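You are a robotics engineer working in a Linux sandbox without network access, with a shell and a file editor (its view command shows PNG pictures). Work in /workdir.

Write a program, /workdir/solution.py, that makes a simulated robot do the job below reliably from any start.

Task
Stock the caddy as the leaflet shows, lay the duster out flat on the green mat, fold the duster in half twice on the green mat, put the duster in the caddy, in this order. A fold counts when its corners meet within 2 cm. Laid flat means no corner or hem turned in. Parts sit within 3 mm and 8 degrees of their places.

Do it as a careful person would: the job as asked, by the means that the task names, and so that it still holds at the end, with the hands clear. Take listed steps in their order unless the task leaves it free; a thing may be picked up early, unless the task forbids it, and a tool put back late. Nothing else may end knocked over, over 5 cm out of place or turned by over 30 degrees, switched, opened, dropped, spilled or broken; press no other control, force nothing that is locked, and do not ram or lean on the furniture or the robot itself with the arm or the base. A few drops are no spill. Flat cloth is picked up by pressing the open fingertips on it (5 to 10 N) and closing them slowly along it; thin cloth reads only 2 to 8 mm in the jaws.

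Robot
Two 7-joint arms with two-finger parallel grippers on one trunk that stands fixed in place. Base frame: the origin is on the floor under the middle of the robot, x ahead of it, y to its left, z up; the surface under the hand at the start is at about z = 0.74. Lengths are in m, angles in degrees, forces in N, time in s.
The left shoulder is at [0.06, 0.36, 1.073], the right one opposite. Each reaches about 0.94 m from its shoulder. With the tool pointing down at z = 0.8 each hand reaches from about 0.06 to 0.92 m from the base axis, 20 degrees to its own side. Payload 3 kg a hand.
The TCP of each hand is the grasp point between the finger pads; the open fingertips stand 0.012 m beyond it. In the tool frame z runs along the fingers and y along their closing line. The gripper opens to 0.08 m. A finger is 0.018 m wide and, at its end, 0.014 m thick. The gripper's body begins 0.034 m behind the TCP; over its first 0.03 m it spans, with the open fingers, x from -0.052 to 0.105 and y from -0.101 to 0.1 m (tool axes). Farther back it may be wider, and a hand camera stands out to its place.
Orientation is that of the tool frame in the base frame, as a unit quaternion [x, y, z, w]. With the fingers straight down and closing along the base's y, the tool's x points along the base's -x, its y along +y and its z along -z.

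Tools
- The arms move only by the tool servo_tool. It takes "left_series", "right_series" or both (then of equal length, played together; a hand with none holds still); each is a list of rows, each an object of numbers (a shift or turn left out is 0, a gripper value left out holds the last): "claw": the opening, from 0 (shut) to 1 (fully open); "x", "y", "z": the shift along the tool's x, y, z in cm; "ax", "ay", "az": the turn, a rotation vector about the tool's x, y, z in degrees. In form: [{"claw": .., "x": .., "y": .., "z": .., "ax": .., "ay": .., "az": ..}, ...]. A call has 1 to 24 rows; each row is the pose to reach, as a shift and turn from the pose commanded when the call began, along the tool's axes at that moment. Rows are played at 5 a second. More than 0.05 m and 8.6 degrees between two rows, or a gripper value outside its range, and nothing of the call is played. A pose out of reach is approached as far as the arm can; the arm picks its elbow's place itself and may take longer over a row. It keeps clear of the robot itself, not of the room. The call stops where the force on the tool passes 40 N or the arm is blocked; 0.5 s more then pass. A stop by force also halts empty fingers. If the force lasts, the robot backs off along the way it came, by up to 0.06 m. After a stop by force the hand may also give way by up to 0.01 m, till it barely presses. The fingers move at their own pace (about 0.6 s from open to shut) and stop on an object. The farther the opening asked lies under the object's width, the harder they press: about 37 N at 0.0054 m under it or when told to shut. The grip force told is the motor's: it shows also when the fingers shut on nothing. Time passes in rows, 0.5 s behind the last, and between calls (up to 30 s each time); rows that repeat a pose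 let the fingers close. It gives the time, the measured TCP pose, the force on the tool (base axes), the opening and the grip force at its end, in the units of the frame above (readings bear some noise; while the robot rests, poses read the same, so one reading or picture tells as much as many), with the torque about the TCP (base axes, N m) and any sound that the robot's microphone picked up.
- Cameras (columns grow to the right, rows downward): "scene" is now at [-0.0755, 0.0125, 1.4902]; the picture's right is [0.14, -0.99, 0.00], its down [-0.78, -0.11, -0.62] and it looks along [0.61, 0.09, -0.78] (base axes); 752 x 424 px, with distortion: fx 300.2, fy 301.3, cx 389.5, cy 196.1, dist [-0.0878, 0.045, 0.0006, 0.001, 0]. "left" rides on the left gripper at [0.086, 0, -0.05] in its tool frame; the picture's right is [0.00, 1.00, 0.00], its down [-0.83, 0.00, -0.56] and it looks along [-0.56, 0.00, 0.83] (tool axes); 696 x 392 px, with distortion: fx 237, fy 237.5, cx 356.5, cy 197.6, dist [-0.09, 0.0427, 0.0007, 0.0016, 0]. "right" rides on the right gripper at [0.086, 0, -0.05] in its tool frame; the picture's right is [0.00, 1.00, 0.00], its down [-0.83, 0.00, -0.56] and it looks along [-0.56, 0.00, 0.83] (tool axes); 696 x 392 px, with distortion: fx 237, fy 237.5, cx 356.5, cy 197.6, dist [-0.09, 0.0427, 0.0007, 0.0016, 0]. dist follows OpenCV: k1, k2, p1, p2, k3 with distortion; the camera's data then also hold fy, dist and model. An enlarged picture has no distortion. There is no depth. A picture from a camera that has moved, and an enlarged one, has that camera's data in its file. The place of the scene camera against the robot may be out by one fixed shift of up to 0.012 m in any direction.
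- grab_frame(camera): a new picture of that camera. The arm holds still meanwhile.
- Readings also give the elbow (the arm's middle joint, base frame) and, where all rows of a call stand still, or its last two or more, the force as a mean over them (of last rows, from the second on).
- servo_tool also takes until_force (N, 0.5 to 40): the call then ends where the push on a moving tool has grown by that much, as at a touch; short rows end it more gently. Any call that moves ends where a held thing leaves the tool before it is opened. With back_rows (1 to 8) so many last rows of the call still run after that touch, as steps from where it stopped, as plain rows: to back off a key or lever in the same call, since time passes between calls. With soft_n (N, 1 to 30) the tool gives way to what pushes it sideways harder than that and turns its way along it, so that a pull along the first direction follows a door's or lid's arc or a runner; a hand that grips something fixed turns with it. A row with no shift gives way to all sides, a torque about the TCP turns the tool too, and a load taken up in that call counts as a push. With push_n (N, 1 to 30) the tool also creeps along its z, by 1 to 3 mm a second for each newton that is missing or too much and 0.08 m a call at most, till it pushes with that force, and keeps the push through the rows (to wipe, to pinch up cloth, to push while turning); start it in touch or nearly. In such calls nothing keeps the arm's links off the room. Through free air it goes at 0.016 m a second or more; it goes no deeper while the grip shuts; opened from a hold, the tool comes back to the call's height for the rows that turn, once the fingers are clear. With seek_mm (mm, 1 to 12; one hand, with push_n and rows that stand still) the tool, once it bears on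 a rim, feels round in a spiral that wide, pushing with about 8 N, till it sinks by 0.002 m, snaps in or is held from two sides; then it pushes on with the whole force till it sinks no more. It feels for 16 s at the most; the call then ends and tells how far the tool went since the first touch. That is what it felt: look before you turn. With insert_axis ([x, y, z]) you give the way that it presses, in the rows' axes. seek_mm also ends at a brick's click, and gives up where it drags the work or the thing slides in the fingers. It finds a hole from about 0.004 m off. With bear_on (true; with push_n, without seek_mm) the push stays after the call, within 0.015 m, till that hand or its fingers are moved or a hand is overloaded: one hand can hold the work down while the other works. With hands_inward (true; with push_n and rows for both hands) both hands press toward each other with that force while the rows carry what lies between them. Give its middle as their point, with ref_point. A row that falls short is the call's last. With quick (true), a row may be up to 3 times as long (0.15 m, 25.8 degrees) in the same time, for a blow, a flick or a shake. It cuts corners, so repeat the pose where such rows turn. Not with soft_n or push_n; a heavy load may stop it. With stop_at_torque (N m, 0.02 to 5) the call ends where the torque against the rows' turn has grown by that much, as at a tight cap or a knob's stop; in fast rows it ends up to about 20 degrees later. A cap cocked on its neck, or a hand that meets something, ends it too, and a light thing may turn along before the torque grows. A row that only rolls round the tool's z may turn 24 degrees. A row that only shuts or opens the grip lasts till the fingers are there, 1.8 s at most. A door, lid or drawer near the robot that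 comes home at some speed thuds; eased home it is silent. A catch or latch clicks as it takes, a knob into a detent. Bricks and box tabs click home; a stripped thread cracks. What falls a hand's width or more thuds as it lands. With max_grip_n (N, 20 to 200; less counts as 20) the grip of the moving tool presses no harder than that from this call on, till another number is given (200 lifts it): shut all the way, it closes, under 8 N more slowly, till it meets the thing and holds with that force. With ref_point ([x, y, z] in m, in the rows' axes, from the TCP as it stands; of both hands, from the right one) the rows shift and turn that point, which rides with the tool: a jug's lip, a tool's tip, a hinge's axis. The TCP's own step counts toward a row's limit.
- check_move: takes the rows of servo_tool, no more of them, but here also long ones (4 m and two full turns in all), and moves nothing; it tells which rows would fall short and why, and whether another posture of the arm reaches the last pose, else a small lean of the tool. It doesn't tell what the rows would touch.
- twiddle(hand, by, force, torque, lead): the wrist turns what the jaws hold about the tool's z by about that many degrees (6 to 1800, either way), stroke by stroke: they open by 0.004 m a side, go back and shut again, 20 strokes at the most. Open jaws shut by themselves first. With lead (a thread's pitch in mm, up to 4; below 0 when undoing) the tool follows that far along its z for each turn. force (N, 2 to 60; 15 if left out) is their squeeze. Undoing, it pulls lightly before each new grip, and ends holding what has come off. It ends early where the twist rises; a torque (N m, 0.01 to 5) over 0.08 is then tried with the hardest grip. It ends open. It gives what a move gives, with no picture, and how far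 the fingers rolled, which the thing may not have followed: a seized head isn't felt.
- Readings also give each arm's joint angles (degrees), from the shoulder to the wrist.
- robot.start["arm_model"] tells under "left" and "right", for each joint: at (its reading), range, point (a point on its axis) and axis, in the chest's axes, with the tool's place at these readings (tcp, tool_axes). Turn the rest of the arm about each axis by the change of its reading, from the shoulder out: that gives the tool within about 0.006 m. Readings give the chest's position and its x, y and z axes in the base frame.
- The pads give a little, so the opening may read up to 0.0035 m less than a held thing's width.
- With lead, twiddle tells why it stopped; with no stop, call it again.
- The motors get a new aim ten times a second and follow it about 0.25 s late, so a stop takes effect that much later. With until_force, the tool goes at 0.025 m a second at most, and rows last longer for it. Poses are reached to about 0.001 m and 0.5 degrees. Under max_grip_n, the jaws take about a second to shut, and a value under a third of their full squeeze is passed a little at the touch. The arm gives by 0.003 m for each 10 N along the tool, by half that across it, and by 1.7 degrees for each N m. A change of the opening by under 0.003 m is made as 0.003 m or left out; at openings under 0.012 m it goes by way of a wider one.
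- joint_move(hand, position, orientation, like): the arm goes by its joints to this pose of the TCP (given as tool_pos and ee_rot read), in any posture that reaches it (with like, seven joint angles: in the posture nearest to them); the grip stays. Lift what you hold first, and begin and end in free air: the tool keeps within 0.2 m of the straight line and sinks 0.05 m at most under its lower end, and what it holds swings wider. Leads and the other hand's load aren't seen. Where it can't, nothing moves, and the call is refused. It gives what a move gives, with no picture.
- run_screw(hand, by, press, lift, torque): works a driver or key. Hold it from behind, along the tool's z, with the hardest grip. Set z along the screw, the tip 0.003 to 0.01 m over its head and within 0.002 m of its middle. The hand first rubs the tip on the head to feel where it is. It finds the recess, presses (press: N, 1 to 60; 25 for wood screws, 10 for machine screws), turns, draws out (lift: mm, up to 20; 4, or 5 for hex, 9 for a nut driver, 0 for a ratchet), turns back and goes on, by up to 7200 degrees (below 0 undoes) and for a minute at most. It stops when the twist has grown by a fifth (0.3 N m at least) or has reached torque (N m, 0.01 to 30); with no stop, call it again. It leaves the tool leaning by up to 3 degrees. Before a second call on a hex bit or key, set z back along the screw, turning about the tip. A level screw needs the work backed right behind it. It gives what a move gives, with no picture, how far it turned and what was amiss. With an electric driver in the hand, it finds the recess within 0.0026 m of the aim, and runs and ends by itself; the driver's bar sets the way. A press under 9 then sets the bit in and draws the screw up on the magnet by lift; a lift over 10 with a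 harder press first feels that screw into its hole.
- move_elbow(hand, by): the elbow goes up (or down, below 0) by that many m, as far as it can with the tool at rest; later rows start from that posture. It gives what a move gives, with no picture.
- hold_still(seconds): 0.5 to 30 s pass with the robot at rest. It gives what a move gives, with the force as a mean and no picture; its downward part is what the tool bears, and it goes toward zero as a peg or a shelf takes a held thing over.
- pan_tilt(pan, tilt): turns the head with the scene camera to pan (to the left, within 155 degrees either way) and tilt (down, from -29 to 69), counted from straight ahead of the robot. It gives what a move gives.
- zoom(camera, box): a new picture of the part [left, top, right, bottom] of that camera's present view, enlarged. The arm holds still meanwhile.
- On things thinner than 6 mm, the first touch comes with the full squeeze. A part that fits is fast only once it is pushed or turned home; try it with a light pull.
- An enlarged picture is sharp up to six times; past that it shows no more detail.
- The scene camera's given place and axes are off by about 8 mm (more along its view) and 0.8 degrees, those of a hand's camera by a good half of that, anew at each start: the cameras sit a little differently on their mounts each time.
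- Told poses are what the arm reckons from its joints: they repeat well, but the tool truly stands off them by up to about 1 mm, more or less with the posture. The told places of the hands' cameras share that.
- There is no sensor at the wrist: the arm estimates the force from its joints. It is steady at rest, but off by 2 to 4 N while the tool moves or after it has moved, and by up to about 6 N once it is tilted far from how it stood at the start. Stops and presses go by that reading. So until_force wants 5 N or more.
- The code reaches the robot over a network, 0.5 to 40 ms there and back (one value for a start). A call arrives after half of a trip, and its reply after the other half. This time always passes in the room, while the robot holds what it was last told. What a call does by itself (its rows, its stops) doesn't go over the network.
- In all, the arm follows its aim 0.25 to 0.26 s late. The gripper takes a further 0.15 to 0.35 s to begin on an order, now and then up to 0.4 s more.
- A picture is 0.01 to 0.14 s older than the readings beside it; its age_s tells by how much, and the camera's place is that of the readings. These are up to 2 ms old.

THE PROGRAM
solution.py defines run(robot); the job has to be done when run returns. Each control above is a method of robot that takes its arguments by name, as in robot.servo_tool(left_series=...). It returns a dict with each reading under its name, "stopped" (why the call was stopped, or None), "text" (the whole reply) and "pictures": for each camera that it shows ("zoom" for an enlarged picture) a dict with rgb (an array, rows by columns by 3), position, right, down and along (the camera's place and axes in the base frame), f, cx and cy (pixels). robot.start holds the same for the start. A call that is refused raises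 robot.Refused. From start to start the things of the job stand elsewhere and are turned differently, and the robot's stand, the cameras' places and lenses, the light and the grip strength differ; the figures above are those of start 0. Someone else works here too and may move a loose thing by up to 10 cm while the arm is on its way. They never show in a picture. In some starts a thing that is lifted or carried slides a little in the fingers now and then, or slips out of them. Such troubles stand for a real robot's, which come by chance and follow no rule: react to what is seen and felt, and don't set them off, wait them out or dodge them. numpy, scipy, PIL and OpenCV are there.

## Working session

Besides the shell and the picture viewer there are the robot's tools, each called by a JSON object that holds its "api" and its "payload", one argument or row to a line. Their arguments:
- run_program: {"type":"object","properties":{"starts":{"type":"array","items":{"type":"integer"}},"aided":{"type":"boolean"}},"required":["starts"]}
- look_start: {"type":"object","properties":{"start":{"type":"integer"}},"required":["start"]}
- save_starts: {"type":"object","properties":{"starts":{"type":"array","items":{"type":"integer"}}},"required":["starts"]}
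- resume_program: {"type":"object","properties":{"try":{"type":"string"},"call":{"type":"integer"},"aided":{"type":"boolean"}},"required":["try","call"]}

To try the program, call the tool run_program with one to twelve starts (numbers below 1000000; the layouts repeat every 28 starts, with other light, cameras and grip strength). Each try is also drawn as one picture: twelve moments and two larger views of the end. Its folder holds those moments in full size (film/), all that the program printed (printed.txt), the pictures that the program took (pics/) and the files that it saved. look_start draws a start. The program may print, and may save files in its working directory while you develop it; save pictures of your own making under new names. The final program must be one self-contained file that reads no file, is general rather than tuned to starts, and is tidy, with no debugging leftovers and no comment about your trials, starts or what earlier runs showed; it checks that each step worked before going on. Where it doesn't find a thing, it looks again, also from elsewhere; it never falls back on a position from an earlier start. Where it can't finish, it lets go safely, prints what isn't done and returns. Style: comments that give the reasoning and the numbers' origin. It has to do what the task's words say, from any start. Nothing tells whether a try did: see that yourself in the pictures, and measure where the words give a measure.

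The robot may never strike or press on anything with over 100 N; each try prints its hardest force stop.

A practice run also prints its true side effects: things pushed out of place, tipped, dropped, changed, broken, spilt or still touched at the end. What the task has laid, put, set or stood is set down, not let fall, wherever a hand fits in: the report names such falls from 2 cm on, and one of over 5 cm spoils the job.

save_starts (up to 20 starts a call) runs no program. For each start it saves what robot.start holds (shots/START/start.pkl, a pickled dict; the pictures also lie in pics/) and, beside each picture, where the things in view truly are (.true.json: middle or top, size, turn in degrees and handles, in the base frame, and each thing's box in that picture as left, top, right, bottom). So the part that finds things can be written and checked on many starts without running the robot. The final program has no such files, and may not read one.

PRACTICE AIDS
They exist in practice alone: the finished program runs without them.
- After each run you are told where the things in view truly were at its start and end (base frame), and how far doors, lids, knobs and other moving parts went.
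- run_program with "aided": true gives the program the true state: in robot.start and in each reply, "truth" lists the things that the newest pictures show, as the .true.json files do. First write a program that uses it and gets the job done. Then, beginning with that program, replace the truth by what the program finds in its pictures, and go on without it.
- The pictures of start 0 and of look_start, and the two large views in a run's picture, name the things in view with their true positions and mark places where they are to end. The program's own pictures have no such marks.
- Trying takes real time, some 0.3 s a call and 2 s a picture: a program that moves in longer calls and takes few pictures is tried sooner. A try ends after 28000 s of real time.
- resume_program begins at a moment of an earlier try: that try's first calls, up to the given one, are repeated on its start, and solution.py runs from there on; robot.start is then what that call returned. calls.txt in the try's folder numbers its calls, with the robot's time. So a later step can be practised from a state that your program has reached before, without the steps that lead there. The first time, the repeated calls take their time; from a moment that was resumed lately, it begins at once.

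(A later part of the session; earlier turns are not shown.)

```bash
cd /workdir && cat src/45_caddy.py src/50_parts.py
```

```text
# ------------------------------------------------------------------------ caddy and leaflet

class Caddy:
    """Where the caddy stands. Its own x runs from the tray to the row of holes."""

    TRAY_MIDDLE, TRAY_HALF = np.array([-0.025, 0.0]), np.array([0.097, 0.099])

    def __init__(self, middle, turn):
        self.middle, self.turn = np.array(middle, float), turn

    def place(self, local, z):
        local = np.asarray(local)
        xy = self.middle + local @ spin(self.turn)[:2, :2].T
        return np.concatenate([xy, np.full(local.shape[:-1] + (1,), z)], -1)

    def hole(self, part):
        return self.place([HOLE_ROW, part.hole], RIM)

    def solids(self):
        """The rack with the holes, and the tray's three other walls."""
        pieces = {"rack": ([HOLE_ROW, 0], [0.028, CADDY_HALF[1]]), "near wall": ([0.003 - CADDY_HALF[0], 0], [0.003, CADDY_HALF[1]]),
                  "left wall": ([0, CADDY_HALF[1] - 0.003], [CADDY_HALF[0], 0.003]),
                  "right wall": ([0, 0.003 - CADDY_HALF[1]], [CADDY_HALF[0], 0.003])}
        return {name: Solid(self.place(middle, RIM / 2), at(half, RIM / 2), spin(self.turn)) for name, (middle, half) in pieces.items()}

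    def local(self, points):
        return (np.asarray(points)[..., :2] - self.middle) @ spin(self.turn)[:2, :2]

    def in_tray(self, points, margin=0.0):
        return (np.abs(self.local(points) - self.TRAY_MIDDLE) < self.TRAY_HALF - margin).all(-1)

    def walls(self, points, margin=0.0):
        """Which of the places are on the wood round the tray."""
        return (np.abs(self.local(points)) < CADDY_HALF + margin).all(-1) & ~self.in_tray(points, margin)

    def floor(self, points):
        """The height at which a thing would rest at each of these places."""
        on_mat = (np.abs(np.asarray(points)[..., :2]) < MAT_HALF).all(-1)
        return np.select([self.in_tray(points), self.walls(points), on_mat], [FELT, RIM, MAT_TOP], 0.0)

    @classmethod
    def pattern(cls, local):
        """1 where the top of the caddy is wood, 0 in the tray, in the holes and around it."""
        wood = (np.abs(local) < CADDY_HALF).all(-1) & ~(np.abs(local - cls.TRAY_MIDDLE) < cls.TRAY_HALF).all(-1)
        for part in PARTS:
            wood &= np.linalg.norm(local - [HOLE_ROW, part.hole], axis=-1) > girth(part) + PLAY
        return wood.astype(np.float32)


def woodness(rgb):
    """High on the caddy's lit top; low in its holes, on felt, table and mat."""
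    return np.clip(rgb[..., 0] - np.maximum(rgb[..., 2], 0.8 * rgb[..., 1]), 0, 45)


def caddy_in(views):
    """The caddy's rough place, by matching the pattern of its top; None if it isn't in view."""
    step = 0.003
    grid = level_grid([0.03, 0.25], [0.33, 0.42], RIM, step)
    total, count = np.zeros((2,) + grid.shape[:2], np.float32)
    for view in views:
        rgb, seen = view.colours(grid)
        total += np.minimum(woodness(rgb) / 20, 1) * seen
        count += seen
    image = total / np.maximum(count, 1)
    local = level_grid([0, 0], 0.15, 0, step)[..., :2]
    best = 0.45, None
    for turn in np.arange(-40, 41, 2.0):
        pattern = Caddy.pattern(local @ spin(turn)[:2, :2])
        match = cv2.matchTemplate(image, pattern, cv2.TM_CCOEFF) / (pattern.var() * pattern.size)
        i, j = np.unravel_index(np.argmax(match), match.shape)
        if match[i, j] > best[0]:
            best = match[i, j], Caddy(grid[i + len(local) // 2, j + len(local) // 2, :2], turn)
    return best[1]


def refine_caddy(caddy, view, empty, hidden=None):
    """The caddy's exact place from the rims of its empty holes and the edges of the rack round
    them; None if these aren't where `caddy` has them. `hidden` tells which points are covered."""
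    local, outward = [], []
    for part in empty:
        half = girth(part) + PLAY
        for angle in np.arange(0, 360, 15.0):
            out, edge = way(angle), way(angle) * half
            if part.square:
                out = way(90 * round(angle / 90))
                edge = out * half + leftward(out) * wrap(angle, 90) / 60 * half
            local.append([HOLE_ROW, part.hole] + edge)
            outward.append(-out)
    for s in np.linspace(-1, 1, 15):
        local += [[CADDY_HALF[0], 0.095 * s], [0.072, 0.085 * s], [0.1 + 0.02 * s, -CADDY_HALF[1]]]
        outward += [[1, 0], [-1, 0], [0, -1]]
    local, outward = np.array(local), np.array(outward, float)
    for reach in (0.005, 0.003, 0.002):
        points, normals = caddy.place(local, RIM), np.c_[outward, np.zeros(len(local))] @ spin(caddy.turn).T
        offsets = edge_offsets(view, points, normals, reach, woodness, 10, run=0.0008)
        free = view.pixels(points)[1] & (True if hidden is None else ~hidden(points))
        found = np.isfinite(offsets) & free
        if found.sum() < max(20, 0.3 * free.sum()):
            return None
        arms = points[found, :2] - caddy.middle
        slopes = np.c_[normals[found, :2], np.radians(arms[:, 0] * normals[found, 1] - arms[:, 1] * normals[found, 0])]
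        fit = least_squares(lambda x: np.r_[soften((slopes @ x - offsets[found]) / (reach / 6)), x / [0.005, 0.005, 1]],
                            np.zeros(3), x_scale=[0.001, 0.001, 0.3])
        caddy = Caddy(caddy.middle + fit.x[:2], caddy.turn + fit.x[2])
    return caddy if np.median(np.abs(slopes @ fit.x - offsets[found])) < 0.0005 else None


def locate_caddy(rig, hand, views, empty):
    """Find the caddy in these views (or new ones), and measure it from close above its holes."""
    for target, distance in (([0.02, 0.33, 0], 0.38), ([0.02, 0.2, 0], 0.42), ([0.05, 0.36, 0], 0.42)):
        caddy = caddy_in(views) if views else None
        if caddy:
            view = look_from(rig, [hand], caddy.place([HOLE_ROW, 0], RIM), 0.24)
            caddy = refine_caddy(caddy, view, empty)
        if caddy:
            return caddy
        views = [look_from(rig, [hand], target, distance)]
    raise Unfinished("the caddy can't be found")


def leaflet_in(views):
    """The leaflet's board as a solid, from the line where its white foot meets the table.

    The board is 0.42 wide and 0.265 high, and leans back by 20 degrees. None if no such line shows."""
    def whiteness(points):
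        total, count = np.zeros((2,) + points.shape[:-1])
        for view in views:
            rgb, seen = view.colours(points)
            total += np.clip(rgb.min(-1) / view.grey.min() - 1, 0, 0.25) * seen
            count += seen
        return total / np.maximum(count, 1)

    slope = np.array([math.tan(math.radians(20)), 0, 1])
    x, turn, y = np.meshgrid(np.arange(0.15, 0.38, 0.002), np.arange(-12, 13.0), np.linspace(-0.16, 0.16, 25), indexing="ij")
    foot = np.stack([x - y * np.tan(np.radians(turn)), 0.29 + y, 0 * x], -1)
    step = (whiteness(foot + 0.006 * slope + [0.001, 0, 0]) - whiteness(foot - [0.004, 0, 0])).mean(-1)
    i, j = np.unravel_index(np.argmax(step), step.shape)
    if step[i, j] < 0.06:
        return None
    axes = spin(turn[i, j, 0]) @ spin(20, [0, 1, 0])
    return Solid([x[i, j, 0], 0.29, 0] + axes @ [0.03, 0, 0.142], [0.03, 0.24, 0.145], axes)


# ------------------------------------------------------------------------- seeing the parts

class Placed:
    """A part somewhere: the middle of its foot, its axes (the third runs from foot to top), and
    how deep it stands in a hole."""

    def __init__(self, part, foot, axes=np.eye(3), sunk=0.0):
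        self.part, self.foot, self.axes, self.sunk = part, np.array(foot, float), axes, sunk
        self.score = 0.0

    def point(self, height):
        return self.foot + height * self.axes[:, 2]

    def moved(self, old, new):
        """The part once the tool that holds it has gone from the old pose to the new."""
        turn = new[1] @ old[1].T
        return Placed(self.part, new[0] + turn @ (self.foot - old[0]), turn @ self.axes)

    def upright(self):
        return self.axes[2, 2] > 0.9

    def solids(self):
        """Body and cap, each drawn out over the shoulder between them."""
        ends = [0] + [low for low, *_ in self.part.sections[1:]] + [stature(self.part)]
        return {(self.part.name, i): Solid(self.point((low + high) / 2), [half, half, (high - low) / 2], self.axes, not self.part.square)
                for i, (low, high, (_, _, half, _)) in enumerate(zip(ends, ends[1:], self.part.sections))}

    def hull(self, margin=0.0):
        """Rings of points round the part."""
        return self.foot + np.array([at(way(angle) * (girth(self.part) + margin), z) for angle in range(0, 360, 45)
                                     for z in np.linspace(-margin, stature(self.part) + margin, 5)]) @ self.axes.T

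    def covers(self, view, points, margin=0.003):
        """Which of the points show within the part's outline in this view."""
        outline = cv2.convexHull(view.pixels(self.hull(margin))[0].astype(np.float32))
        return np.array([cv2.pointPolygonTest(outline, tuple(uv), False) >= 0 for uv in view.pixels(points)[0]])


def outline(part, eye, square):
    """The part's outline from `eye`, in its own frame: points, the ways out, and the colours inside."""
    normals = np.array([at(way(angle), 0) for angle in range(0, 360, 3)])
    points, outward, colours = [], [], []
    for low, high, half, colour in part.sections:
        ring = normals * half
        if square:
            # A superellipse is close to this square with its rounded edges.
            ring = ring / (np.abs(normals) ** 9).sum(1, keepdims=True) ** (1 / 9)
        tangents = np.roll(ring, -1, 0) - np.roll(ring, 1, 0)
        facing = (np.cross(tangents, UP) * (eye - ring))[:, :2].sum(1) > 0
        edges = [(ring[i] + z * UP, UP, normals[i]) for i in np.flatnonzero(facing != np.roll(facing, 1))
                 for z in np.linspace(low + 0.003, high - 0.003, max(3, round((high - low) / 0.005)))]
        for z, end in [(low, -1)] + [(high, 1)] * (high == stature(part)):
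            # An end that faces the eye shows its far rim against the background, else its near rim.
            rim = np.flatnonzero(facing != ((eye[2] - z) * end > 0))
            bevel = (0.0008 if square else 0.0003) * (z == 0 or end > 0)
            edges += [(ring[i] + z * UP - bevel * (normals[i] + end * UP), tangents[i], normals[i] + end * UP)
                      for i in rim if i % 4 == 0]
        for point, tangent, out in edges:
            across = unit(np.cross(tangent, point - eye))
            points.append(point)
            outward.append(across * np.sign(across @ out))
            colours.append(colour)
    return np.array(points), np.array(outward), colours


def difference(a, b):
    """How much two sets of shades differ. A change of hue counts double."""
    light = (b - a).mean(-1)
    return np.hypot(light, 2 * np.linalg.norm(b - a - light[..., None], axis=-1))


def contrast(a, b):
    """From 0 to 1; a half for shades that differ by a quarter."""
    return 1 - 0.25 / (difference(a, b) + 0.25)


def part_scores(part, view, feet, axis):
    """How well the part would fit the view with its foot at each of these places; NaN if unseen.

    Its colours have to show on its front and on its upper end, and have to end at its outline."""
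    axis = np.broadcast_to(axis, feet.shape)
    toward = view.position - feet
    toward = toward - (toward * axis).sum(-1, keepdims=True) * axis
    toward /= np.linalg.norm(toward, axis=1, keepdims=True) + 1e-9
    axes = np.stack([toward, np.cross(axis, toward), axis], 1)
    upright = axis[0, 2] > 0.9
    points, outward, colours = outline(part, np.array([0.17, 0, 0.3] if upright else [0.3, 0, 0.03]), False)
    terms, seen = [], []

    def sample(local, image):
        values, shown = view.colours(feet[:, None] + np.asarray(local) @ axes, image)
        seen.append(shown.all(1))
        return values

    for low, high, half, colour in part.sections:
        # Near the foot and towards their sides, the glossy parts take on the grey of the table.
        front = [at(half * way(angle), z) for angle in (-35, 0, 35) for z in np.linspace(max(low, 0.015), high, 6)[1:-1]]
        mine = np.flatnonzero([c == colour for c in colours])[::2]
        inside, outside = (sample(points[mine] + step * outward[mine], view.shades) for step in (-0.0025, 0.003))
        terms += [sample(front, view.likeness(colour)).mean(1), contrast(inside, outside).mean(1) / 0.75,
                  1 - 0.8 * sample(points[mine] + 0.003 * outward[mine], view.likeness(colour)).mean(1) * (colour != WHITE)]
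    if upright:
        # The upper end may catch the light or lie in the hand's shadow.
        top = [at(0.6 * half * way(angle), high) for angle in range(0, 360, 60)]
        terms.append(0.1 + 0.9 * np.max([sample(top, view.likeness(shade)) for shade in part.top], 0).mean(1))
    return np.where(np.all(seen, 0), np.prod(terms, 0) ** (2 / len(terms)), np.nan)


def agreed(scores):
    """One score from those of several views. A part may be half hidden in one, so the best counts
    double; a place that only one view shows counts less, since a picture of the part may be there."""
    count = np.isfinite(scores).sum(0)
    scores = np.nan_to_num(scores)
    return (scores.sum(0) + 0.5 * scores.max(0)) / (np.maximum(count, min(1.5, len(scores))) + 0.5)


def edges_of(placed, view):
    """The part's outline in this view: points from its foot and the ways out, in the table's axes."""
    points, outward, _ = outline(placed.part, (view.position - placed.foot) @ placed.axes, placed.part.square)
    points, outward = points @ placed.axes.T, outward @ placed.axes.T
    shown = view.pixels(placed.foot + points)[1] & (points @ placed.axes[:, 2] >= placed.sunk - 0.001)
    return points[shown], outward[shown]


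def shifted(placed, move):
    """The part after a shift and a turn (a rotation vector) about its foot."""
    return Placed(placed.part, placed.foot + move[:3], Rotation.from_rotvec(move[3:]).as_matrix() @ placed.axes, placed.sunk)


def fit_part(placed, views, freedoms, reaches=(0.003, 0.002, 0.0015, 0.001, 0.001)):
    """Draw the part's outline onto the nearest edges in the views.

    Each freedom is a move of the size that is to be expected. The score tells the share of the
    outline that has found an edge."""
    freedoms, gone = np.array(freedoms, float), np.zeros(len(freedoms))
    for reach in reaches:
        slopes, offsets, weights = [], [], []
        for view in views:
            points, outward = edges_of(placed, view)
            steps = np.linspace(-reach, reach, 41)
            blur = max(reach / 5, 1.2 * length(placed.foot - view.position) / view.focal[0])
            inside, outside = (view.colours(placed.foot + points[:, None] + outward[:, None] * (steps + side)[:, None], view.shades)[0]
                               for side in (-blur, blur))
            strength = difference(inside, outside)
            best = np.argmax(strength * (1 - 0.5 * (steps / reach) ** 2), 1)
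            slopes.append(np.c_[outward, np.cross(points, outward)] @ freedoms.T)
            offsets.append(steps[best])
            weights.append(np.clip(strength[np.arange(len(best)), best] / 0.15 - 0.3, 0, 1))
        slopes, offsets, weights = map(np.concatenate, (slopes, offsets, weights))
        if len(offsets) < 20:
            return shifted(placed, np.zeros(6))
        x = least_squares(lambda x: np.r_[0.5 * weights * soften((slopes @ x - offsets) / (reach / 4)), gone + x], 0 * gone).x
        placed, gone = shifted(placed, x @ freedoms), gone + x
    placed.score = np.mean(weights * (np.abs(slopes @ x - offsets) < 0.0005))
    return placed


def settle(placed, views):
    """The exact place of a part at rest, and for the square one its turn."""
    if placed.upright():
        freedoms = np.diag([0.005, 0.005, 0.0005, 0, 0, 0.3])[[0, 1, 2, 5] if placed.part.square else [0, 1, 2]]
        starts = [Placed(placed.part, placed.foot, spin(turn), placed.sunk) for turn in range(0, 90, 18 if placed.part.square else 90)]
        return max((fit_part(start, views, freedoms) for start in starts), key=lambda fitted: fitted.score)
    # A fallen part may rest with one end on something.
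    across = np.cross(UP, placed.axes[:, 2])
    freedoms = np.r_[np.diag([0.005, 0.005, 0.002, 0, 0, 0.15])[[0, 1, 2, 5]], [np.r_[0, 0, 0, 0.06 * across]]]
    return fit_part(placed, views, freedoms, (0.005, 0.004, 0.003, 0.002, 0.0015, 0.001, 0.001))


def lying(direction):
    """The axes of a part that lies with its top towards this heading."""
    return spin(direction) @ spin(90, [0, 1, 0])


def find_part(part, views, caddy, centre, half, others, fallen=False):
    """The best place for the part, upright or fallen, within `half` of the centre and off the others.

    The likeliest places by colour are each fitted to the edges. The score is the product of both
    measures: over 0.35 for the part itself, and under 0.25 for other things."""
    spots = level_grid(centre, half, 0, 0.003).reshape(-1, 3)
    spots[:, 2] = caddy.floor(spots)

    def showing(points, colours):
        likely = np.max([np.prod(view.colours(points, view.likeness(colour)), 0) for view in views for colour in colours], 0)
        return likely >= min(0.3, likely.max())

    if fallen:
        # Look for the section that stands out more from the table.
        low, high, _, colour = max(part.sections, key=lambda section: difference(np.log(section[3]), 0))
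        spots = spots + girth(part) * UP
        spots = spots[showing(spots + girth(part) * 0.7 * UP, [colour])]
        spots = spots[::1 + len(spots) // 2500]
        turns = np.array([lying(direction) for direction in range(0, 360, 12)])
        feet = (spots[:, None] - turns[:, :, 2] * (low + high) / 2).reshape(-1, 3)
        axes = np.tile(turns, (len(spots), 1, 1))
    else:
        holes = np.array([at(caddy.hole(host), FELT) for host in PARTS if girth(host) >= girth(part)])
        feet = np.r_[spots, holes[(np.abs(holes[:, :2] - centre[:2]) <= half).all(1)]]
        feet = feet[showing(feet + stature(part) * UP, part.top)]
        axes = np.tile(np.eye(3), (len(feet), 1, 1))
    scores = agreed(np.array([part_scores(part, view, feet, axes[:, :, 2]) for view in views]))
    for solid in (solid for placed in others for solid in placed.solids().values()):
        scores *= solid.distance(feet + axes[:, :, 2] * stature(part) / 2) > girth(part) / 2
    found = []
    while len(found) < 4 and (not found or scores.max() > 0.2):
        i = np.argmax(scores)
        placed = settle(Placed(part, feet[i], axes[i], 0 if fallen else caddy.floor(feet[i]) - feet[i, 2]), views)
        placed.score *= scores[i]
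        found.append(placed)
        scores[np.linalg.norm(feet - feet[i], axis=1) < 0.015] = 0
    return max(found, key=lambda placed: placed.score)


def find_in_hand(expected, view, R, doubt):
    """Where the part is between the fingers, if known to about `doubt`. The pads keep it in their
    plane, but it may have slid along them or swung round the closing line, the tool's y."""
    pivot = expected.point(expected.part.grip)
    swing, rock = (np.r_[np.cross(axis, expected.foot - pivot), axis] for axis in (R[:, 1], R[:, 0]))
    down, forward = np.r_[-expected.axes[:, 2], 0, 0, 0], np.r_[np.cross(R[:, 1], expected.axes[:, 2]), 0, 0, 0]
    small = [np.r_[doubt * R[:, 1], 0, 0, 0], doubt * forward, 0.005 * rock]
    best = fit_part(expected, [view], small + [0.0003 * down, 0.006 * swing], np.array([3, 2, 1.5, 1, 1]) * min(doubt / 2, 0.001))
    to_beat = best.score + 0.1
    if to_beat < 0.92:
        for slide, angle in itertools.product((0, 0.004, 0.008, 0.013, -0.004), (0, -5, 5, -11, 11, -18, 18)):
            turn = spin(angle, R[:, 1])
            start = Placed(expected.part, pivot + turn @ (expected.foot + slide * down[:3] - pivot), turn @ expected.axes)
            fitted = fit_part(start, [view], small + [0.003 * down, 0.06 * swing])
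            if fitted.score > to_beat:
                best, to_beat = fitted, fitted.score
    return best
```

```bash
cd /workdir && cat src/55_stock.py
```

```text
# ------------------------------------------------------------------------ stocking the caddy

class Stocking:
    """Puts the parts in their holes one after the other, and keeps track of where they all are."""

    FIELD = np.array([0.04, 0.37]), np.array([0.24, 0.19])   # middle and half size of the caddy's part of the table
    SURE = 0.3                                               # the least score of find_part that is believed
    CARRY = 0.1                                              # m/s: slow enough for a part that slips to land on its foot

    def __init__(self, rig, hand):
        self.rig, self.hand = rig, hand
        self.caddy, self.places, self.seated, self.views = None, {}, [], []

    def run(self):
        self.survey()
        for _ in range(30):
            if not self.empty():
                return
            part = self.empty()[0]
            if part.name not in self.places:
                self.search(part)
            placed = self.approach(self.places[part.name])
            if placed is None:
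                done = False
            elif not placed.upright():
                done = self.stand_up(placed)
            elif placed.sunk > 0.01 and length(placed.foot[:2] - self.caddy.hole(part)[:2]) < 0.004:
                done = self.check_seat(part)
            else:
                done = self.take(placed) and self.insert(part) and self.check_seat(part)
            if not done:
                self.survey()
        raise Unfinished("the %s won't go into its hole" % self.empty()[0].name)

    # What is where.

    def empty(self):
        return [part for part in PARTS if part not in self.seated]

    def note(self, placed):
        self.places[placed.part.name] = placed
        self.rig.solids.update(placed.solids())

    def forget(self, part):
        self.places.pop(part.name, None)
        for i in range(len(part.sections)):
            self.rig.solids.pop((part.name, i), None)

    def others(self, part):
        return [placed for placed in self.places.values() if placed.part != part]

    def set_caddy(self, caddy):
        self.caddy = caddy
        self.rig.solids.update(caddy.solids())
        for part in self.seated:
            self.note(Placed(part, at(caddy.hole(part), FELT), spin(caddy.turn), RIM - FELT))

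    def look_over(self, middle, half):
        """Wide and enlarged views of a field from three sides, since parts hide each other."""
        wide, enlarged = [], []
        corners = [at(middle + half * [x, y], z) for x in (-1, 1) for y in (-1, 1) for z in (0, 0.09)]
        for side in (-90, 180, 90):
            wide.append(look_from(self.rig, [self.hand], at(middle, 0.02), 0.42, side + np.arange(-30, 31, 15), (0, 10), FULL_OPENING))
            enlarged.append(self.rig.zoom(wide[-1], corners))
        return wide, enlarged

    def best_place(self, part, views, middle, half):
        """Upright if it is plainly seen so; else upright or fallen, whichever fits better."""
        placed = find_part(part, views, self.caddy, middle, half, self.others(part))
        if placed.score < 0.6:
            fallen = find_part(part, views, self.caddy, middle, half, self.others(part), fallen=True)
            placed = fallen if fallen.score > 1.15 * placed.score else placed
        return placed if placed.score > self.SURE else None

    def survey(self):
        rig = self.rig
        wide, self.views = self.look_over(self.FIELD[0], self.FIELD[1] - 0.03)
        rig.solids["leaflet"] = leaflet_in(wide) or rig.solids["leaflet"]
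        self.set_caddy(locate_caddy(rig, self.hand, wide, self.empty()))
        for part in self.empty():
            self.forget(part)
        for part in self.empty():
            placed = self.best_place(part, self.views, *self.FIELD)
            if placed:
                self.note(placed)
        rig.solids.pop("unseen", None)

    def search(self, part):
        """Look for a part that the survey has missed: again, and then wherever it may have rolled."""
        for middle in ([-0.08, 0.4], [0.16, 0.38], [0, 0.02], [0, 0.62], [0.28, 0.05]):
            middle, half = np.array(middle), np.array([0.2, 0.18])
            self.views = self.look_over(middle, half - 0.03)[1]
            placed = self.best_place(part, self.views, middle, half)
            if placed:
                return self.note(placed)
        raise Unfinished("the %s can't be found" % part.name)

    # Taking a part.

    @staticmethod
    def gape(part, room=0.007):
        return 2 * (girth(part) + room)

    def plan(self, placed):
        """The tool's axes for taking an upright part and for putting it in, with a posture for each."""
        rig, part, best = self.rig, placed.part, None
        own = [(part.name, i) for i in range(len(part.sections))]
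        grip, seat = placed.point(part.grip), at(self.caddy.hole(part), FELT + part.grip)
        takes = heading(placed.axes[:, 0]) + np.arange(0, 360, 90 if part.square else 15)
        # The camera goes on the side of the empty holes, from where it sees into the hole.
        puts = self.caddy.turn + np.arange(-180, 1, 90 if part.square else 15)
        for lean in (0, -10, 10, -18, 18):
            take, q_take = rig.weigh(self.hand, [[(grip + rise * UP, downward(side, lean)) for rise in (0.07, 0.015, 0)] for side in takes],
                                     self.gape(part), own + list(self.caddy.solids()))
            put, q_put = rig.weigh(self.hand, [[(seat + rise * UP, downward(side, lean)) for rise in (0.05, 0.015, 0)] for side in puts],
                                   self.gape(part, 0.004), own + list(self.caddy.solids()))
            cost = take[:, None] + put + 0.2 * np.abs(q_take[:, None, 0, 6] - q_put[:, 0, 6]) + 0.04 * abs(lean)
            cost += 20 * ((take[:, None] > 10) + (put > 10))
            i, j = np.unravel_index(np.argmin(cost), cost.shape)
            if best is None or cost[i, j] < best[0]:
                best = cost[i, j], (downward(takes[i], lean), q_take[i, 0]), (downward(puts[j], lean), q_put[j, 0])
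        return best[1:]

    def approach(self, placed):
        """Measure the part from just above it. It may have been moved meanwhile, and so may its
        neighbours; then the hand goes on to where it is now. None if it isn't to be seen there."""
        rig, part = self.rig, placed.part
        for _ in range(4):
            if placed.upright():
                (R, posture), _ = self.grips = self.plan(placed)
                rig.travel(self.hand, (placed.point(stature(part)) - 0.05 * R[:, 2], R), posture, opening=self.gape(part))
                view = rig.look(self.hand)
            else:
                view = look_from(rig, [self.hand], placed.point(stature(part) / 2), 0.2, opening=FULL_OPENING)
            seen = self.best_place(part, [rig.zoom(view, placed.hull(0.02))], placed.point(stature(part) / 2)[:2], np.full(2, 0.03))
            if seen is None or seen.score < 0.45 or seen.upright() != placed.upright():
                seen = self.best_place(part, [view], placed.foot[:2], np.full(2, 0.12))
            if seen is None:
                return None
            self.note(seen)
            settled = length(seen.foot - placed.foot) < 0.008 and seen.upright() == placed.upright()
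            for neighbour in self.empty()[1:]:
                near = find_part(neighbour, [view], self.caddy, seen.foot[:2], np.full(2, 0.07), self.others(neighbour))
                known = self.places.get(neighbour.name)
                if near.score > 0.55 and (known is None or length(near.foot - known.foot) > 0.012):
                    self.note(near)
                    settled = False
            placed = seen
            if settled:
                return placed
        return None

    def holds(self, part):
        """The pads give by up to 3.5 mm, and the thinnest place that is gripped is a cap."""
        return 2 * part.sections[-1][2] - 0.0045 < self.rig.opening(self.hand) < 2 * girth(part) + 0.003

    def grasp(self, placed, pose):
        """Close the fingers on the part at this pose, lift it clear of the caddy and keep hold of it."""
        rig, hand, part = self.rig, self.hand, placed.part
        above = at(pose[0], max(pose[0][2] + 0.03, placed.hull()[:, 2].max() + TIP + 0.012))
        if rig.glide({hand: [(above, pose[1])]}, 0.15, self.gape(part)) or rig.glide({hand: [pose]}, 0.025, ease=1, until_force=12):
            return self.let_go(part)
        rig.set_opening([hand], 0, 6)
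        if not self.holds(part):
            return self.let_go(part)
        self.forget(part)
        p, R = rig.pose(hand)
        # The fingers centre the part between them.
        self.held = Placed(part, placed.foot + R[:, 1] * (R[:, 1] @ (p - placed.foot)), placed.axes).moved((p, R), (np.zeros(3), np.eye(3)))
        rig.loads[hand] = self.held.hull()
        rig.glide({hand: [(p + (max(placed.sunk, 0) + 0.03) * UP, R)]}, self.CARRY)
        return self.holds(part) or self.let_go(part)

    def take(self, placed):
        R = self.grips[0][0]
        if placed.part.square:
            R = spin(wrap(heading(placed.axes[:, 0]) - heading(R[:, 0]), 90)) @ R
        return self.grasp(placed, (placed.point(placed.part.grip), R))

    def let_go(self, part, room=0.004):
        """Open a little, so as not to touch the neighbours, and rise. Always False."""
        rig, hand = self.rig, self.hand
        rig.set_opening([hand], max(self.gape(part, room), rig.opening(hand)), 5)
        rig.loads[hand] = np.zeros((0, 3))
        p, R = rig.pose(hand)
        rig.glide({hand: [(at(p, max(p[2] + 0.02, 0.14)), R)]}, 0.15)
        return False

    # Putting it in.

    def in_hand(self):
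        return self.held.moved((np.zeros(3), np.eye(3)), self.rig.pose(self.hand))

    def tool_for(self, foot):
        """The tool's pose at which the held part stands upright with its foot there."""
        held, (p, R) = self.in_hand(), self.rig.pose(self.hand)
        turn = Rotation.align_vectors([UP], [held.axes[:, 2]])[0].as_matrix()
        if held.part.square:
            turn = spin(wrap(self.caddy.turn - heading(turn @ held.axes[:, 0]), 90)) @ turn
        return foot + turn @ (p - held.foot), turn @ R

    def measure(self, part, doubt):
        """Find the held part and its hole in one picture, so that the camera's errors cancel."""
        rig, hand = self.rig, self.hand
        expected, hole = self.in_hand(), self.caddy.hole(part)
        wide = rig.look(hand)
        view = rig.zoom(wide, np.r_[expected.hull(0.01), hole + 0.04 * level_grid([0, 0], 1, 0, 1).reshape(-1, 3)])
        opening, view.opening = view.opening, FULL_OPENING   # the part hides the fingers, not they the part
        held = find_in_hand(expected, view, rig.pose(hand)[1], doubt)
        self.held = held.moved(rig.pose(hand), (np.zeros(3), np.eye(3)))
        rig.loads[hand], view.opening = self.held.hull(), opening
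        caddy = refine_caddy(self.caddy, view, self.empty(), lambda points: held.covers(view, points))
        if caddy:
            self.set_caddy(caddy)
        return caddy is not None

    def insert(self, part):
        rig, hand = self.rig, self.hand
        for _ in range(3):
            R, posture = self.grips[1]
            rig.travel(hand, (self.caddy.hole(part) + 0.022 * UP - R @ self.held.foot, R), posture, speed=self.CARRY)
            if not self.holds(part):
                return self.let_go(part)
            if self.measure(part, 0.002):
                break
            # The caddy isn't where it stood: find it again, and plan anew for that place.
            self.set_caddy(locate_caddy(rig, hand, [], self.empty()))
            self.grips = self.grips[0], self.replan(part)
        # Errors lie mostly along the camera's line of sight, so later tries are staggered that way.
        for k, nudge in enumerate((0, 0, 0.0012, -0.0012, 0.0024, -0.0024)):
            rig.glide({hand: [self.tool_for(self.caddy.hole(part) + 0.007 * UP)]}, 0.05)
            if not self.holds(part):
                return self.let_go(part)
            self.measure(part, 0.001)
            foot = self.caddy.hole(part) + nudge * at(unit(rig.pose(hand)[1][:2, 0]), 0)
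            rig.glide({hand: [self.tool_for(foot + 0.003 * UP)]}, 0.05, ease=1, rest=1)
            rig.glide({hand: [self.tool_for(at(foot, FELT - 0.003))]}, 0.012, ease=1, until_force=6)
            if not self.holds(part):
                return self.let_go(part)
            depth = RIM - self.in_hand().foot[2]
            if depth > 0.019:
                self.let_go(part)
                return True
            if depth < 0.005:
                # It stands on the rim, which tells how high its foot is in the hand.
                self.held.foot += rig.pose(hand)[1].T @ (0.7 * depth * UP)
            p, R = rig.pose(hand)
            rig.glide({hand: [(p + (depth + 0.004) * UP, R)]}, 0.05)
        self.put_down(part)
        return False

    def replan(self, part):
        """The tool's axes and posture for putting the held part into its hole, at the lean it has."""
        lean = math.degrees(math.asin(self.held.axes[0, 2]))
        turns = [downward(side, lean) for side in self.caddy.turn + np.arange(-180, 1, 90 if part.square else 15)]
        seat = at(self.caddy.hole(part), FELT + part.grip)
        cost, q = self.rig.weigh(self.hand, [[(seat + rise * UP, R) for rise in (0.05, 0)] for R in turns], self.gape(part, 0.004),
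                                 list(self.caddy.solids()))
        return turns[np.argmin(cost)], q[np.argmin(cost), 0]

    def check_seat(self, part):
        """See that the part stands in its hole, all the way down."""
        rig = self.rig
        expected = Placed(part, at(self.caddy.hole(part), FELT), spin(self.caddy.turn), RIM - FELT)
        view = rig.zoom(rig.look(self.hand), expected.hull(0.01))
        fitted = fit_part(expected, [view], np.diag([0.002, 0.002, 0.002, 0, 0, 0])[:3])
        if fitted.score < 0.5 or length(fitted.foot - expected.foot) > 0.005:
            return False
        self.seated.append(part)
        self.set_caddy(self.caddy)
        return True

    # A part that has fallen over or is held badly is stood on the mat, and taken anew from there.

    def put_down(self, part):
        rig, hand = self.rig, self.hand
        foot = np.array([-0.05, 0.08, MAT_TOP])
        p, R = self.tool_for(foot)
        rig.travel(hand, (p + 0.03 * UP, R), speed=self.CARRY)
        self.set_on_foot(part, foot)

    def set_on_foot(self, part, foot):
        """Lower the held part till it touches, open, and draw the fingers back along themselves."""
        rig, hand = self.rig, self.hand
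        if not self.holds(part):
            return self.let_go(part)
        rig.glide({hand: [self.tool_for(foot + 0.012 * UP)]}, 0.05)
        rig.glide({hand: [self.tool_for(foot - 0.008 * UP)]}, 0.012, ease=1, until_force=5)
        self.note(Placed(part, at(self.in_hand().foot, foot[2]), spin(heading(rig.pose(hand)[1][:, 1]))))
        rig.set_opening([hand], self.gape(part, 0.015), 5)
        rig.loads[hand] = np.zeros((0, 3))
        p, R = rig.pose(hand)
        back = p - 0.05 * R[:, 2]
        rig.glide({hand: [(back, R), (at(back, 0.18), R), (at(back, 0.2), downward(heading(R[:, 1]) + 90))]}, 0.15)
        return True

    def stand_up(self, placed):
        """Take a fallen part from above with the camera at its top end, and tip the hand up by a
        quarter turn, till it points nearly level and the part is upright."""
        rig, hand, part = self.rig, self.hand, placed.part
        own = [(part.name, i) for i in range(len(part.sections))]
        side, floor = heading(placed.axes[:, 2]), placed.foot[2] - girth(part)
        options = [(height, lean) for height in (0.8, 0.65, 0.95) for lean in (-15, -22, -8)]
        poses = []
        for height, lean in options:
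            p, R = placed.point(height * part.sections[0][1]), downward(side, lean)
            poses.append((at(p, max(p[2], floor + 0.0165)), R))
        cost, q = rig.weigh(hand, [[(p + 0.06 * UP, R), (p, R)] for p, R in poses], self.gape(part, 0.005), own)
        best = np.argmin(cost + 0.2 * np.arange(len(cost)))
        (height, lean), pose = options[best], poses[best]
        rig.travel(hand, (pose[0] + 0.06 * UP, pose[1]), q[best, 0], opening=self.gape(part))
        if not self.grasp(placed, pose):
            return False
        spots = list(itertools.product((-0.09, 0, 0.09), (0.08, -0.02), range(0, 360, 20)))
        paths = [[(np.array([x, y, 0.13]), downward(side, lean + turn)) for turn in (0, 30, 60, 90)]
                 + [(np.array([x, y, MAT_TOP + height * part.sections[0][1]]), downward(side, lean + 90))] for x, y, side in spots]
        cost, q = rig.weigh(hand, paths, self.gape(part, 0.015))
        arm = rig.arms[hand]
        cost += 300 * np.maximum(0, 0.015 - (arm.balls(q[:, -1])[:, 8:, 2] - arm.RADII[8:]).min(1))
        best = np.argmin(cost + rig.effort(hand, q[:, 0]))
        rig.travel(hand, paths[best][0], q[best, 0], speed=self.CARRY)
        if self.holds(part):
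            rig.glide({hand: paths[best][1:-1]}, self.CARRY)
        return self.set_on_foot(part, at(spots[best], MAT_TOP))
```

```bash
cd /workdir && cat dev/dbg.py dev/k0.py dev/k1.py dev/t20.py dev/fake.py dev/offline.py dev/s4.py
```

```text
# ======================================================================= development only
import pickle, time
np.set_printoptions(precision=4, suppress=True, linewidth=200)
LOG = open("log.txt", "w", buffering=1)
T0 = time.time()
def log(*a): print(*a, file=LOG)
_call = Rig.call
def call(self, name, **k):
    r = _call(self, name, **k)
    self.n = getattr(self, "n", 0) + 1
    if r.get("truth"): self.truth = r["truth"]
    if r.get("stopped") or "short" in r.get("text", ""):
        log("   call", self.n, name, "stopped:", str(r.get("stopped"))[:75], "" if r.get("stopped") else r["text"][:200])
    return r
Rig.call = call
VIEWS = []
_view = Rig.view
def view(self, camera, picture):
    v = _view(self, camera, picture)
    VIEWS.append(dict(camera=camera, picture=picture, origin=self.origin.copy(), axes=self.axes.copy(), mounts=dict(self.mounts), grey=self.greys[camera],
                      truth=getattr(self, "truth", None), last={k: x for k, x in self.last.items() if k not in ("pictures", "truth", "text")}, tag=getattr(self, "tag", "")))
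    return v
Rig.view = view
def dump(): pickle.dump(VIEWS, open("views.pkl", "wb"))
def thing(rig, n):
    for t in getattr(rig, "truth", None) or []:
        if t["name"] == n: return t
def T(rig, p): return (np.array(p) - rig.origin) @ rig.axes
def corners(rig): return T(rig, thing(rig, "duster")["own_corners"])
def gaps(rig, tag):
    t = thing(rig, "duster")
    if t is None: return log(tag, "no truth")
    K = corners(rig); log(tag, "open", t["lies_open"], "top %.3f" % (t["top_z"] - .74), (K * 1000).round().astype(int).tolist(), "gaps", [int(1000 * length(K[i] - K[j])) for i in range(4) for j in range(i)])
def state(rig, h, tag=""):
    L = rig.last; log(tag, "t", L["t"], "real %.0f" % (time.time() - T0), h, rig.pose(h)[0], "F", rig.force(h).round(1), "w", L[h + "_width"], "g", L[h + "_grip_force"], "q", L[h + "_joint angles"])
def resumed(robot, start):
    s0 = pickle.load(open("/workdir/shots/%d/start.pkl" % (start % 28), "rb"))
    if "arm_model" not in robot.start:
        r = robot.hold_still(seconds=0.5)
        class Wrap:
            def __getattr__(s, n): return getattr(robot, n)
        w = Wrap(); w.start = dict(r, arm_model=s0["arm_model"], pictures=s0["pictures"]); return w
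    return robot
# cloth-only development: the caddy is not stocked, but the planner treats it as stocked
SHOTS = []
def tile(im, tag):
    s = min(300 / im.shape[1], 300 / im.shape[0]); im = cv2.resize(im, None, fx=s, fy=s, interpolation=cv2.INTER_AREA)
    cv2.putText(im, tag, (3, 14), 0, .45, (0, 0, 0), 3); cv2.putText(im, tag, (3, 14), 0, .45, (0, 255, 255), 1); SHOTS.append(im)
    cv2.imwrite("t%02d.jpg" % len(SHOTS), im); return im
def marks(im, P, col, r=2, text=None):
    for k, p in enumerate(P):
        u = (int((0.25 - (p[1] - CEN[1]) ) * 600), int((0.25 - (p[0] - CEN[0])) * 600)); cv2.circle(im, u, r, col, -1 if r < 4 else 1)
        if text: cv2.putText(im, str(k), (u[0] + 4, u[1] - 3), 0, .4, col, 1)
CEN = [0.06, 0.0]
_shape_in = shape_in
LAST = {}
def shape_in(view, *a):
    LAST["view"] = view; return _shape_in(view, *a)
_look = Duster.look
def look(self, expected):
    rig = self.rig; rig.tag = "top"; s = _look(self, expected); rig.tag = ""
    CEN[:] = [0.05, 0.0] if s.middle[1] < 0.2 and s.middle[0] < 0.2 else s.middle
    rgb, seen = LAST["view"].colours(level_grid(CEN, 0.25, 0.004, 1 / 600)); im = np.ascontiguousarray((rgb * seen[..., None]).astype(np.uint8)[::-1, ::-1, ::-1])
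    t = thing(rig, "duster")
    if t: marks(im, corners(rig), (255, 0, 0), 2, True)
    log("%6.1f" % rig.last["t"], "call", rig.n, "LOOK area %.3f" % (s.area / SIDE ** 2), "mid", (s.middle * 1000).round(), "sides", (np.linalg.norm(s.sides(), axis=1) * 1000).round(), "short", (np.linalg.norm(s.corners - s.box, axis=1) * 1000).round(), "real %.0f" % (time.time() - T0))
    gaps(rig, "        truth")
    LAST["im"] = tile(im, "%d c%d a%.2f o%s" % (len(SHOTS) + 1, rig.n, s.area / SIDE ** 2, t and t["lies_open"])); return s
Duster.look = look
_take = Duster.take
def take(self, grips, hands):
    for g, (h, _, _) in zip(grips, hands): marks(LAST["im"], [g.point], (0, 0, 255) if h == "right" else (0, 255, 0), 5)
    cv2.imwrite("t%02d.jpg" % len(SHOTS), LAST["im"])
    r = _take(self, grips, hands); rig = self.rig
    log("%6.1f" % rig.last["t"], "call", rig.n, "take", r, [(h, (g.point * 1000).round().tolist(), "slide" if g.slide else "tip", round(rig.opening(h) * 1000, 1)) for g, (h, _, _) in zip(grips, hands)]); return r
Duster.take = take
_unm = Duster.unmoved
def unm(self, hand, grip):
    self.rig.tag = "hover"; r = _unm(self, hand, grip); self.rig.tag = ""
    if not r: log("        MOVED?", hand, len(VIEWS) - 1)
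    return r
Duster.unmoved = unm
_pl = Duster.plan_lay
def pl(self, grips, hang, flat):
    t = time.process_time(); r = _pl(self, grips, hang, flat)
    log("        plan", len(grips), "span %.3f" % length(grips[0].point - grips[-1].point), hang, flat, "cost %.1f" % r[0], r[1], "cpu %.1f" % (time.process_time() - t)); return r
Duster.plan_lay = pl
_pf = Duster.plan_fold
def pf(self, *a):
    r = _pf(self, *a); log("        plan fold cost %.1f" % r[0], r[1]); return r
Duster.plan_fold = pf
_lg = Duster.let_go
def lg(self, strokes, *a):
    log("        let go", [(h, round(self.rig.opening(h) * 1000, 1), (self.rig.pose(h)[0] * 1000).round().tolist()) for h in strokes]); return _lg(self, strokes, *a)
Duster.let_go = lg
def cloth_setup(robot):
    rig = Rig(robot); find_table(rig)
    hand = min(HANDS, key=lambda h: length(rig.arms[h].shoulder[:2] - [0.05, 0.33])); rig.park(other(hand))
    views = calibrate(rig, hand, True); log("fine", rig.origin, heading(rig.axes[:, 0]), rig.mounts[hand])
    s = Stocking(rig, hand); s.seated = list(PARTS); s.set_caddy(caddy_in(views) or Caddy([0.01, 0.306], 0)); rig.solids["leaflet"] = leaflet_in(views) or rig.solids["leaflet"]
    rig.solids["unseen"] = block([0.15, 0.47], [0.2, 0.56], 0.1)
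    rig.park(hand); calibrate(rig, other(hand), False); log("second", rig.mounts[other(hand)])
    pickle.dump(dict(origin=rig.origin, axes=rig.axes, mounts=rig.mounts, greys=rig.greys, caddy=(s.caddy.middle, s.caddy.turn), hand=hand, start={k: v for k, v in robot.start.items() if k != "pictures"}), open("setup.pkl", "wb"))
    return rig, s
def cloth_resume(robot, run):
    d = pickle.load(open("/workdir/runs/%s/setup.pkl" % run, "rb")); r = robot.hold_still(seconds=0.5)
    class Wrap:
        def __getattr__(s, n): return getattr(robot, n)
    w = Wrap(); w.start = dict(r, arm_model=d["start"]["arm_model"]); rig = Rig(w); rig.n = 1
    rig.set_frame(d["origin"], d["axes"]); rig.mounts, rig.greys = d["mounts"], d["greys"]; keep_out(rig)
    s = Stocking(rig, d["hand"]); s.seated = list(PARTS); s.set_caddy(Caddy(*d["caddy"])); rig.solids["unseen"] = block([0.15, 0.47], [0.2, 0.56], 0.1)
    pickle.dump(d, open("setup.pkl", "wb"))
    return rig, s
def run(robot):
    try:
        rig, s = cloth_setup(robot); d = Duster(rig, s); d.look([0.28, -0.02])
        for _ in range(7):
            if d.lies_flat(): break
            d.spread()
        if d.lies_flat():
            log("FLAT"); d.fold_first(); log("FOLD1"); d.fold_second(); log("FOLD2")
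    except Unfinished as e: log("UNFINISHED", e); print(e)
    finally: dump(); log("real %.0f" % (time.time() - T0))
exec(open('/workdir/dev/offline.py').read())
import time, fake
def poly(P):
    P=np.array(P,float); return Shape(np.concatenate([np.linspace(P[i-1],P[i],int(length(P[i]-P[i-1])*1000),endpoint=False) for i in range(len(P))]),True)
for n in map(int,sys.argv[1:]):
    F=fake.Fake(n,S); rig=Rig(F); rig.set_frame(*truth_frame(n)); keep_out(rig); rig.solids.pop('unseen')
    s=Stocking(rig,'left'); s.seated=list(PARTS); s.set_caddy(Caddy([0.01,0.306],0)); d=Duster(rig,s)
    d.look=lambda e: None; d.unmoved=lambda *a: True; d.has_cloth=lambda h: True
    _c=d.choose
    def ch(o,p):
        t=time.time(); r=_c(o,p); print('   choose',len(o),'cost %.1f'%r[0],[(h,(path[0][0][:2]*1000).round().tolist(),round(heading(path[0][1][:,0])),(path[-3][0][:2]*1000).round().tolist()) for h,path,q in r[2]],'%.1fs'%(time.time()-t)); return r
    d.choose=ch; print(n)
    d.shape=poly([[.2,-.02],[.25,-.1],[.38,-.08],[.33,.04]]); d.spread(); print('  heap',d.trail)
    R=spin(d.trail)[:2,:2]
    d.shape=poly(np.array([[-.17,0],[.08,-.08],[.17,0],[.08,.08]])@R.T+[.03,-.02]); d.spread(); print('  ends',d.trail)
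    R=spin(d.trail)[:2,:2]
    d.shape=poly(np.array([[-.08,.17],[-.08,-.17],[.09,0]])@R.T); d.spread(); print('  tri',d.trail)
    R=spin(d.trail)[:2,:2]
    d.shape=poly(np.array([[-1,1],[-1,-1],[1,-1],[1,1]])*.124@R.T); d.spread(); print('  sq',d.trail,d.lies_flat()); d.fold_first()
    d.shape=poly(np.array([[-1,1],[-1,-1],[0,-1],[0,1]])*.124@R.T); d.fold_second(); print('  t',F.t,F.short[:5])
"""A kinematic stand-in for the robot: checks rows and planning without the simulator."""
import pickle, numpy as np, json, glob
from scipy.spatial.transform import Rotation
class Fake:
    class Refused(Exception): pass
    def __init__(s, n, S):
        s.start = pickle.load(open('/workdir/shots/%d/start.pkl' % n, 'rb')); s.S = S
        s.arms = {h: S.Arm(s.start['arm_model'][h], np.array(s.start['chest position']), np.eye(3)) for h in S.HANDS}
        s.q = {h: np.radians(s.start[h + '_joint angles'])[None] for h in S.HANDS}; s.w = {h: 0.08 for h in S.HANDS}; s.t = 0; s.trace = []; s.short = []
        s.T = {}
        for f in glob.glob('/workdir/shots/%d/pics/*.true.json' % n):
            for t in json.load(open(f))['things']: s.T[t['name']] = t
    def read(s):
        r = dict(t=round(s.t, 1), stopped=None, text='')
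        for h in s.q:
            p, R = s.arms[h].forward(s.q[h])[:2]
            r.update({h + '_tool_pos': p[0].tolist(), h + '_ee_rot': Rotation.from_matrix(R[0]).as_quat().tolist(), h + '_joint angles': np.degrees(s.q[h][0]).round(2).tolist(), h + '_width': s.w[h], h + '_grip_force': 0, h + '_ft_force': [0, 0, 0]})
        return r
    def servo_tool(s, left_series=None, right_series=None, **k):
        ser = {h: x for h, x in (('left', left_series), ('right', right_series)) if x}
        base = {h: [a[0] for a in s.arms[h].forward(s.q[h])[:2]] for h in ser}; prev = dict(base)
        n = len(next(iter(ser.values()))); assert 1 <= n <= 24 and all(len(x) == n for x in ser.values())
        for i in range(n):
            for h, rows in ser.items():
                g = rows[i].get; p0, R0 = base[h]
                p = p0 + R0 @ np.array([g('x', 0), g('y', 0), g('z', 0)]) / 100; R = R0 @ Rotation.from_rotvec([g('ax', 0), g('ay', 0), g('az', 0)], degrees=True).as_matrix()
                assert np.linalg.norm(p - prev[h][0]) < 0.05 + 1e-9 or s.short, 'shift'
                assert s.S.angle_between(R, prev[h][1]) < 8.6 or s.short, 'turn'
                prev[h] = p, R
                s.q[h], m = s.arms[h].solve(p[None], R[None], s.q[h], 5)
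                if m[0] > 0.003: s.short.append((round(s.t, 1), h, round(float(m[0]), 3)))
                if 'claw' in rows[i]: s.w[h] = rows[i]['claw'] * 0.08
            s.t += 0.2; s.trace.append((s.t, dict(s.q), dict(s.w)))
        s.t += 0.5
        return s.read()
    def hold_still(s, seconds): s.t += seconds; return s.read()
import sys,pickle,os; sys.path[:0]=['/workdir','/workdir/dev']
os.chdir('/tmp'); import solution as S; os.chdir('/workdir')
import numpy as np, cv2
from solution import *
def truth_frame(n):
    import json,glob
    for f in glob.glob('/workdir/shots/%d/pics/*.true.json'%(n%28)):
        for t in json.load(open(f))['things']:
            if t['name']=='green mat': return np.array(t['top'])-[0,0,0.002], spin(t['yaw']-90)
def load(run): return pickle.load(open('/workdir/runs/%s/views.pkl'%run,'rb'))
def mkview(d,frame=None,mount=None,grey=None):
    o,A=frame or (d['origin'],d['axes']); p=d['picture']
    pos=A.T@(p['position']-o); ax=A.T@np.stack([p[k] for k in('right','down','along')],1)
    if d['camera'] in HANDS:
        m=d['mounts'][d['camera']] if mount is None else mount
        pos,ax=pos+ax@m[:3],ax@Rotation.from_rotvec(m[3:]).as_matrix()
    return View(d['camera'],p,pos,ax,np.array(grey if grey is not None else d.get('grey',[135.,142,145])),d['last'].get(d['camera']+'_width',0))
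def bgr(v): return np.ascontiguousarray(np.clip(v.rgb if hasattr(v,'rgb') else v,0,255).astype(np.uint8)[:,:,::-1])
def dots(im,v,P,col=(0,0,255),r=1,k=1):
    for u in v.pixels(np.reshape(P,(-1,3)))[0]:
        if abs(u).max()<5000: cv2.circle(im,(int((u[0]+.5)*k*16-8),int((u[1]+.5)*k*16-8)),r*16,col,-1,cv2.LINE_AA,4)
def sheet(ims,cols,path='/workdir/view/m.png'):
    h=max(i.shape[0] for i in ims); w=max(i.shape[1] for i in ims); rows=-(-len(ims)//cols); out=np.zeros((h*rows,w*cols,3),np.uint8)
    for k,i in enumerate(ims): out[k//cols*h:k//cols*h+i.shape[0],k%cols*w:k%cols*w+i.shape[1]]=i
    cv2.imwrite(path,out)
def label(im,t): cv2.putText(im,str(t),(3,14),0,0.45,(0,0,0),3); cv2.putText(im,str(t),(3,14),0,0.45,(0,255,255),1); return im
TRUTH = {}
NAMES = [p.name for p in PARTS]
_c2 = Rig.call
def call2(self, name, **k):
    r = _c2(self, name, **k)
    for t in r.get("truth") or []:
        if t["name"] in NAMES + ["duster"]: TRUTH[t["name"]] = t
        if t["name"] == "caddy" and "top" in t: TRUTH["caddy"] = t
    return r
Rig.call = call2
def tinfo(rig, placed):
    t = TRUTH.get(placed.part.name)
    return "" if t is None else "err %s tilt %s" % (((placed.point(stature(placed.part) / 2) - T(rig, t["centre"])) * 1000).round(1), t.get("tilt"))
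def show(r, rig): return "%s score %.2f up %s %s" % ((r.foot * 1000).round(), r.score, r.upright(), tinfo(rig, r)) if isinstance(r, Placed) else r
def traced(name):
    f = getattr(Stocking, name)
    def g(self, *a, **k):
        rig = self.rig; who = getattr(a[0], "part", a[0]).name if a and name != "look_over" else ""
        if name != "best_place": rig.tag = name + " " + who
        r = f(self, *a, **k); extra = ""
        if name == "measure":
            h = self.in_hand(); p = rig.pose(self.hand)[0]; t = TRUTH.get(who); c = TRUTH.get("caddy")
            extra = "foot-hole %s tilt %.1f grip %.1f %s" % (((h.foot - self.caddy.hole(h.part)) * 1000).round(1), np.degrees(np.arccos(min(1, h.axes[2, 2]))), 1000 * (p[2] - h.foot[2] - h.part.grip), tinfo(rig, h))
        log("%6.1f" % rig.last["t"], name, who, "->", show(r, rig), extra); return r
    setattr(Stocking, name, g)
for n in "survey search best_place approach grasp measure insert check_seat stand_up put_down".split(): traced(n)
_fih = find_in_hand
def find_in_hand(e, v, R, d):
    r = _fih(e, v, R, d); log("        in hand score %.2f moved" % r.score, ((r.foot - e.foot) * 1000).round(1), "turned %.1f" % angle_between(r.axes, e.axes)); return r
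def prepare(rig, robot):
    for t in robot.start.get("truth") or []:
        if t["name"] in NAMES: TRUTH[t["name"]] = t
    find_table(rig)
    hand = min(HANDS, key=lambda h: length(rig.arms[h].shoulder[:2] - [0.05, 0.33]))
    rig.park(other(hand))
    calibrate(rig, hand, True); log("fine", rig.origin, heading(rig.axes[:, 0]), rig.mounts[hand], thing(rig, "green mat"))
    return hand
def run(robot):
    rig = Rig(robot)
    try:
        s = Stocking(rig, prepare(rig, robot)); s.run()
    except Unfinished as e: log("UNFINISHED", e); print(e)
    finally:
        dump(); log("real %.0f" % (time.time() - T0))
```

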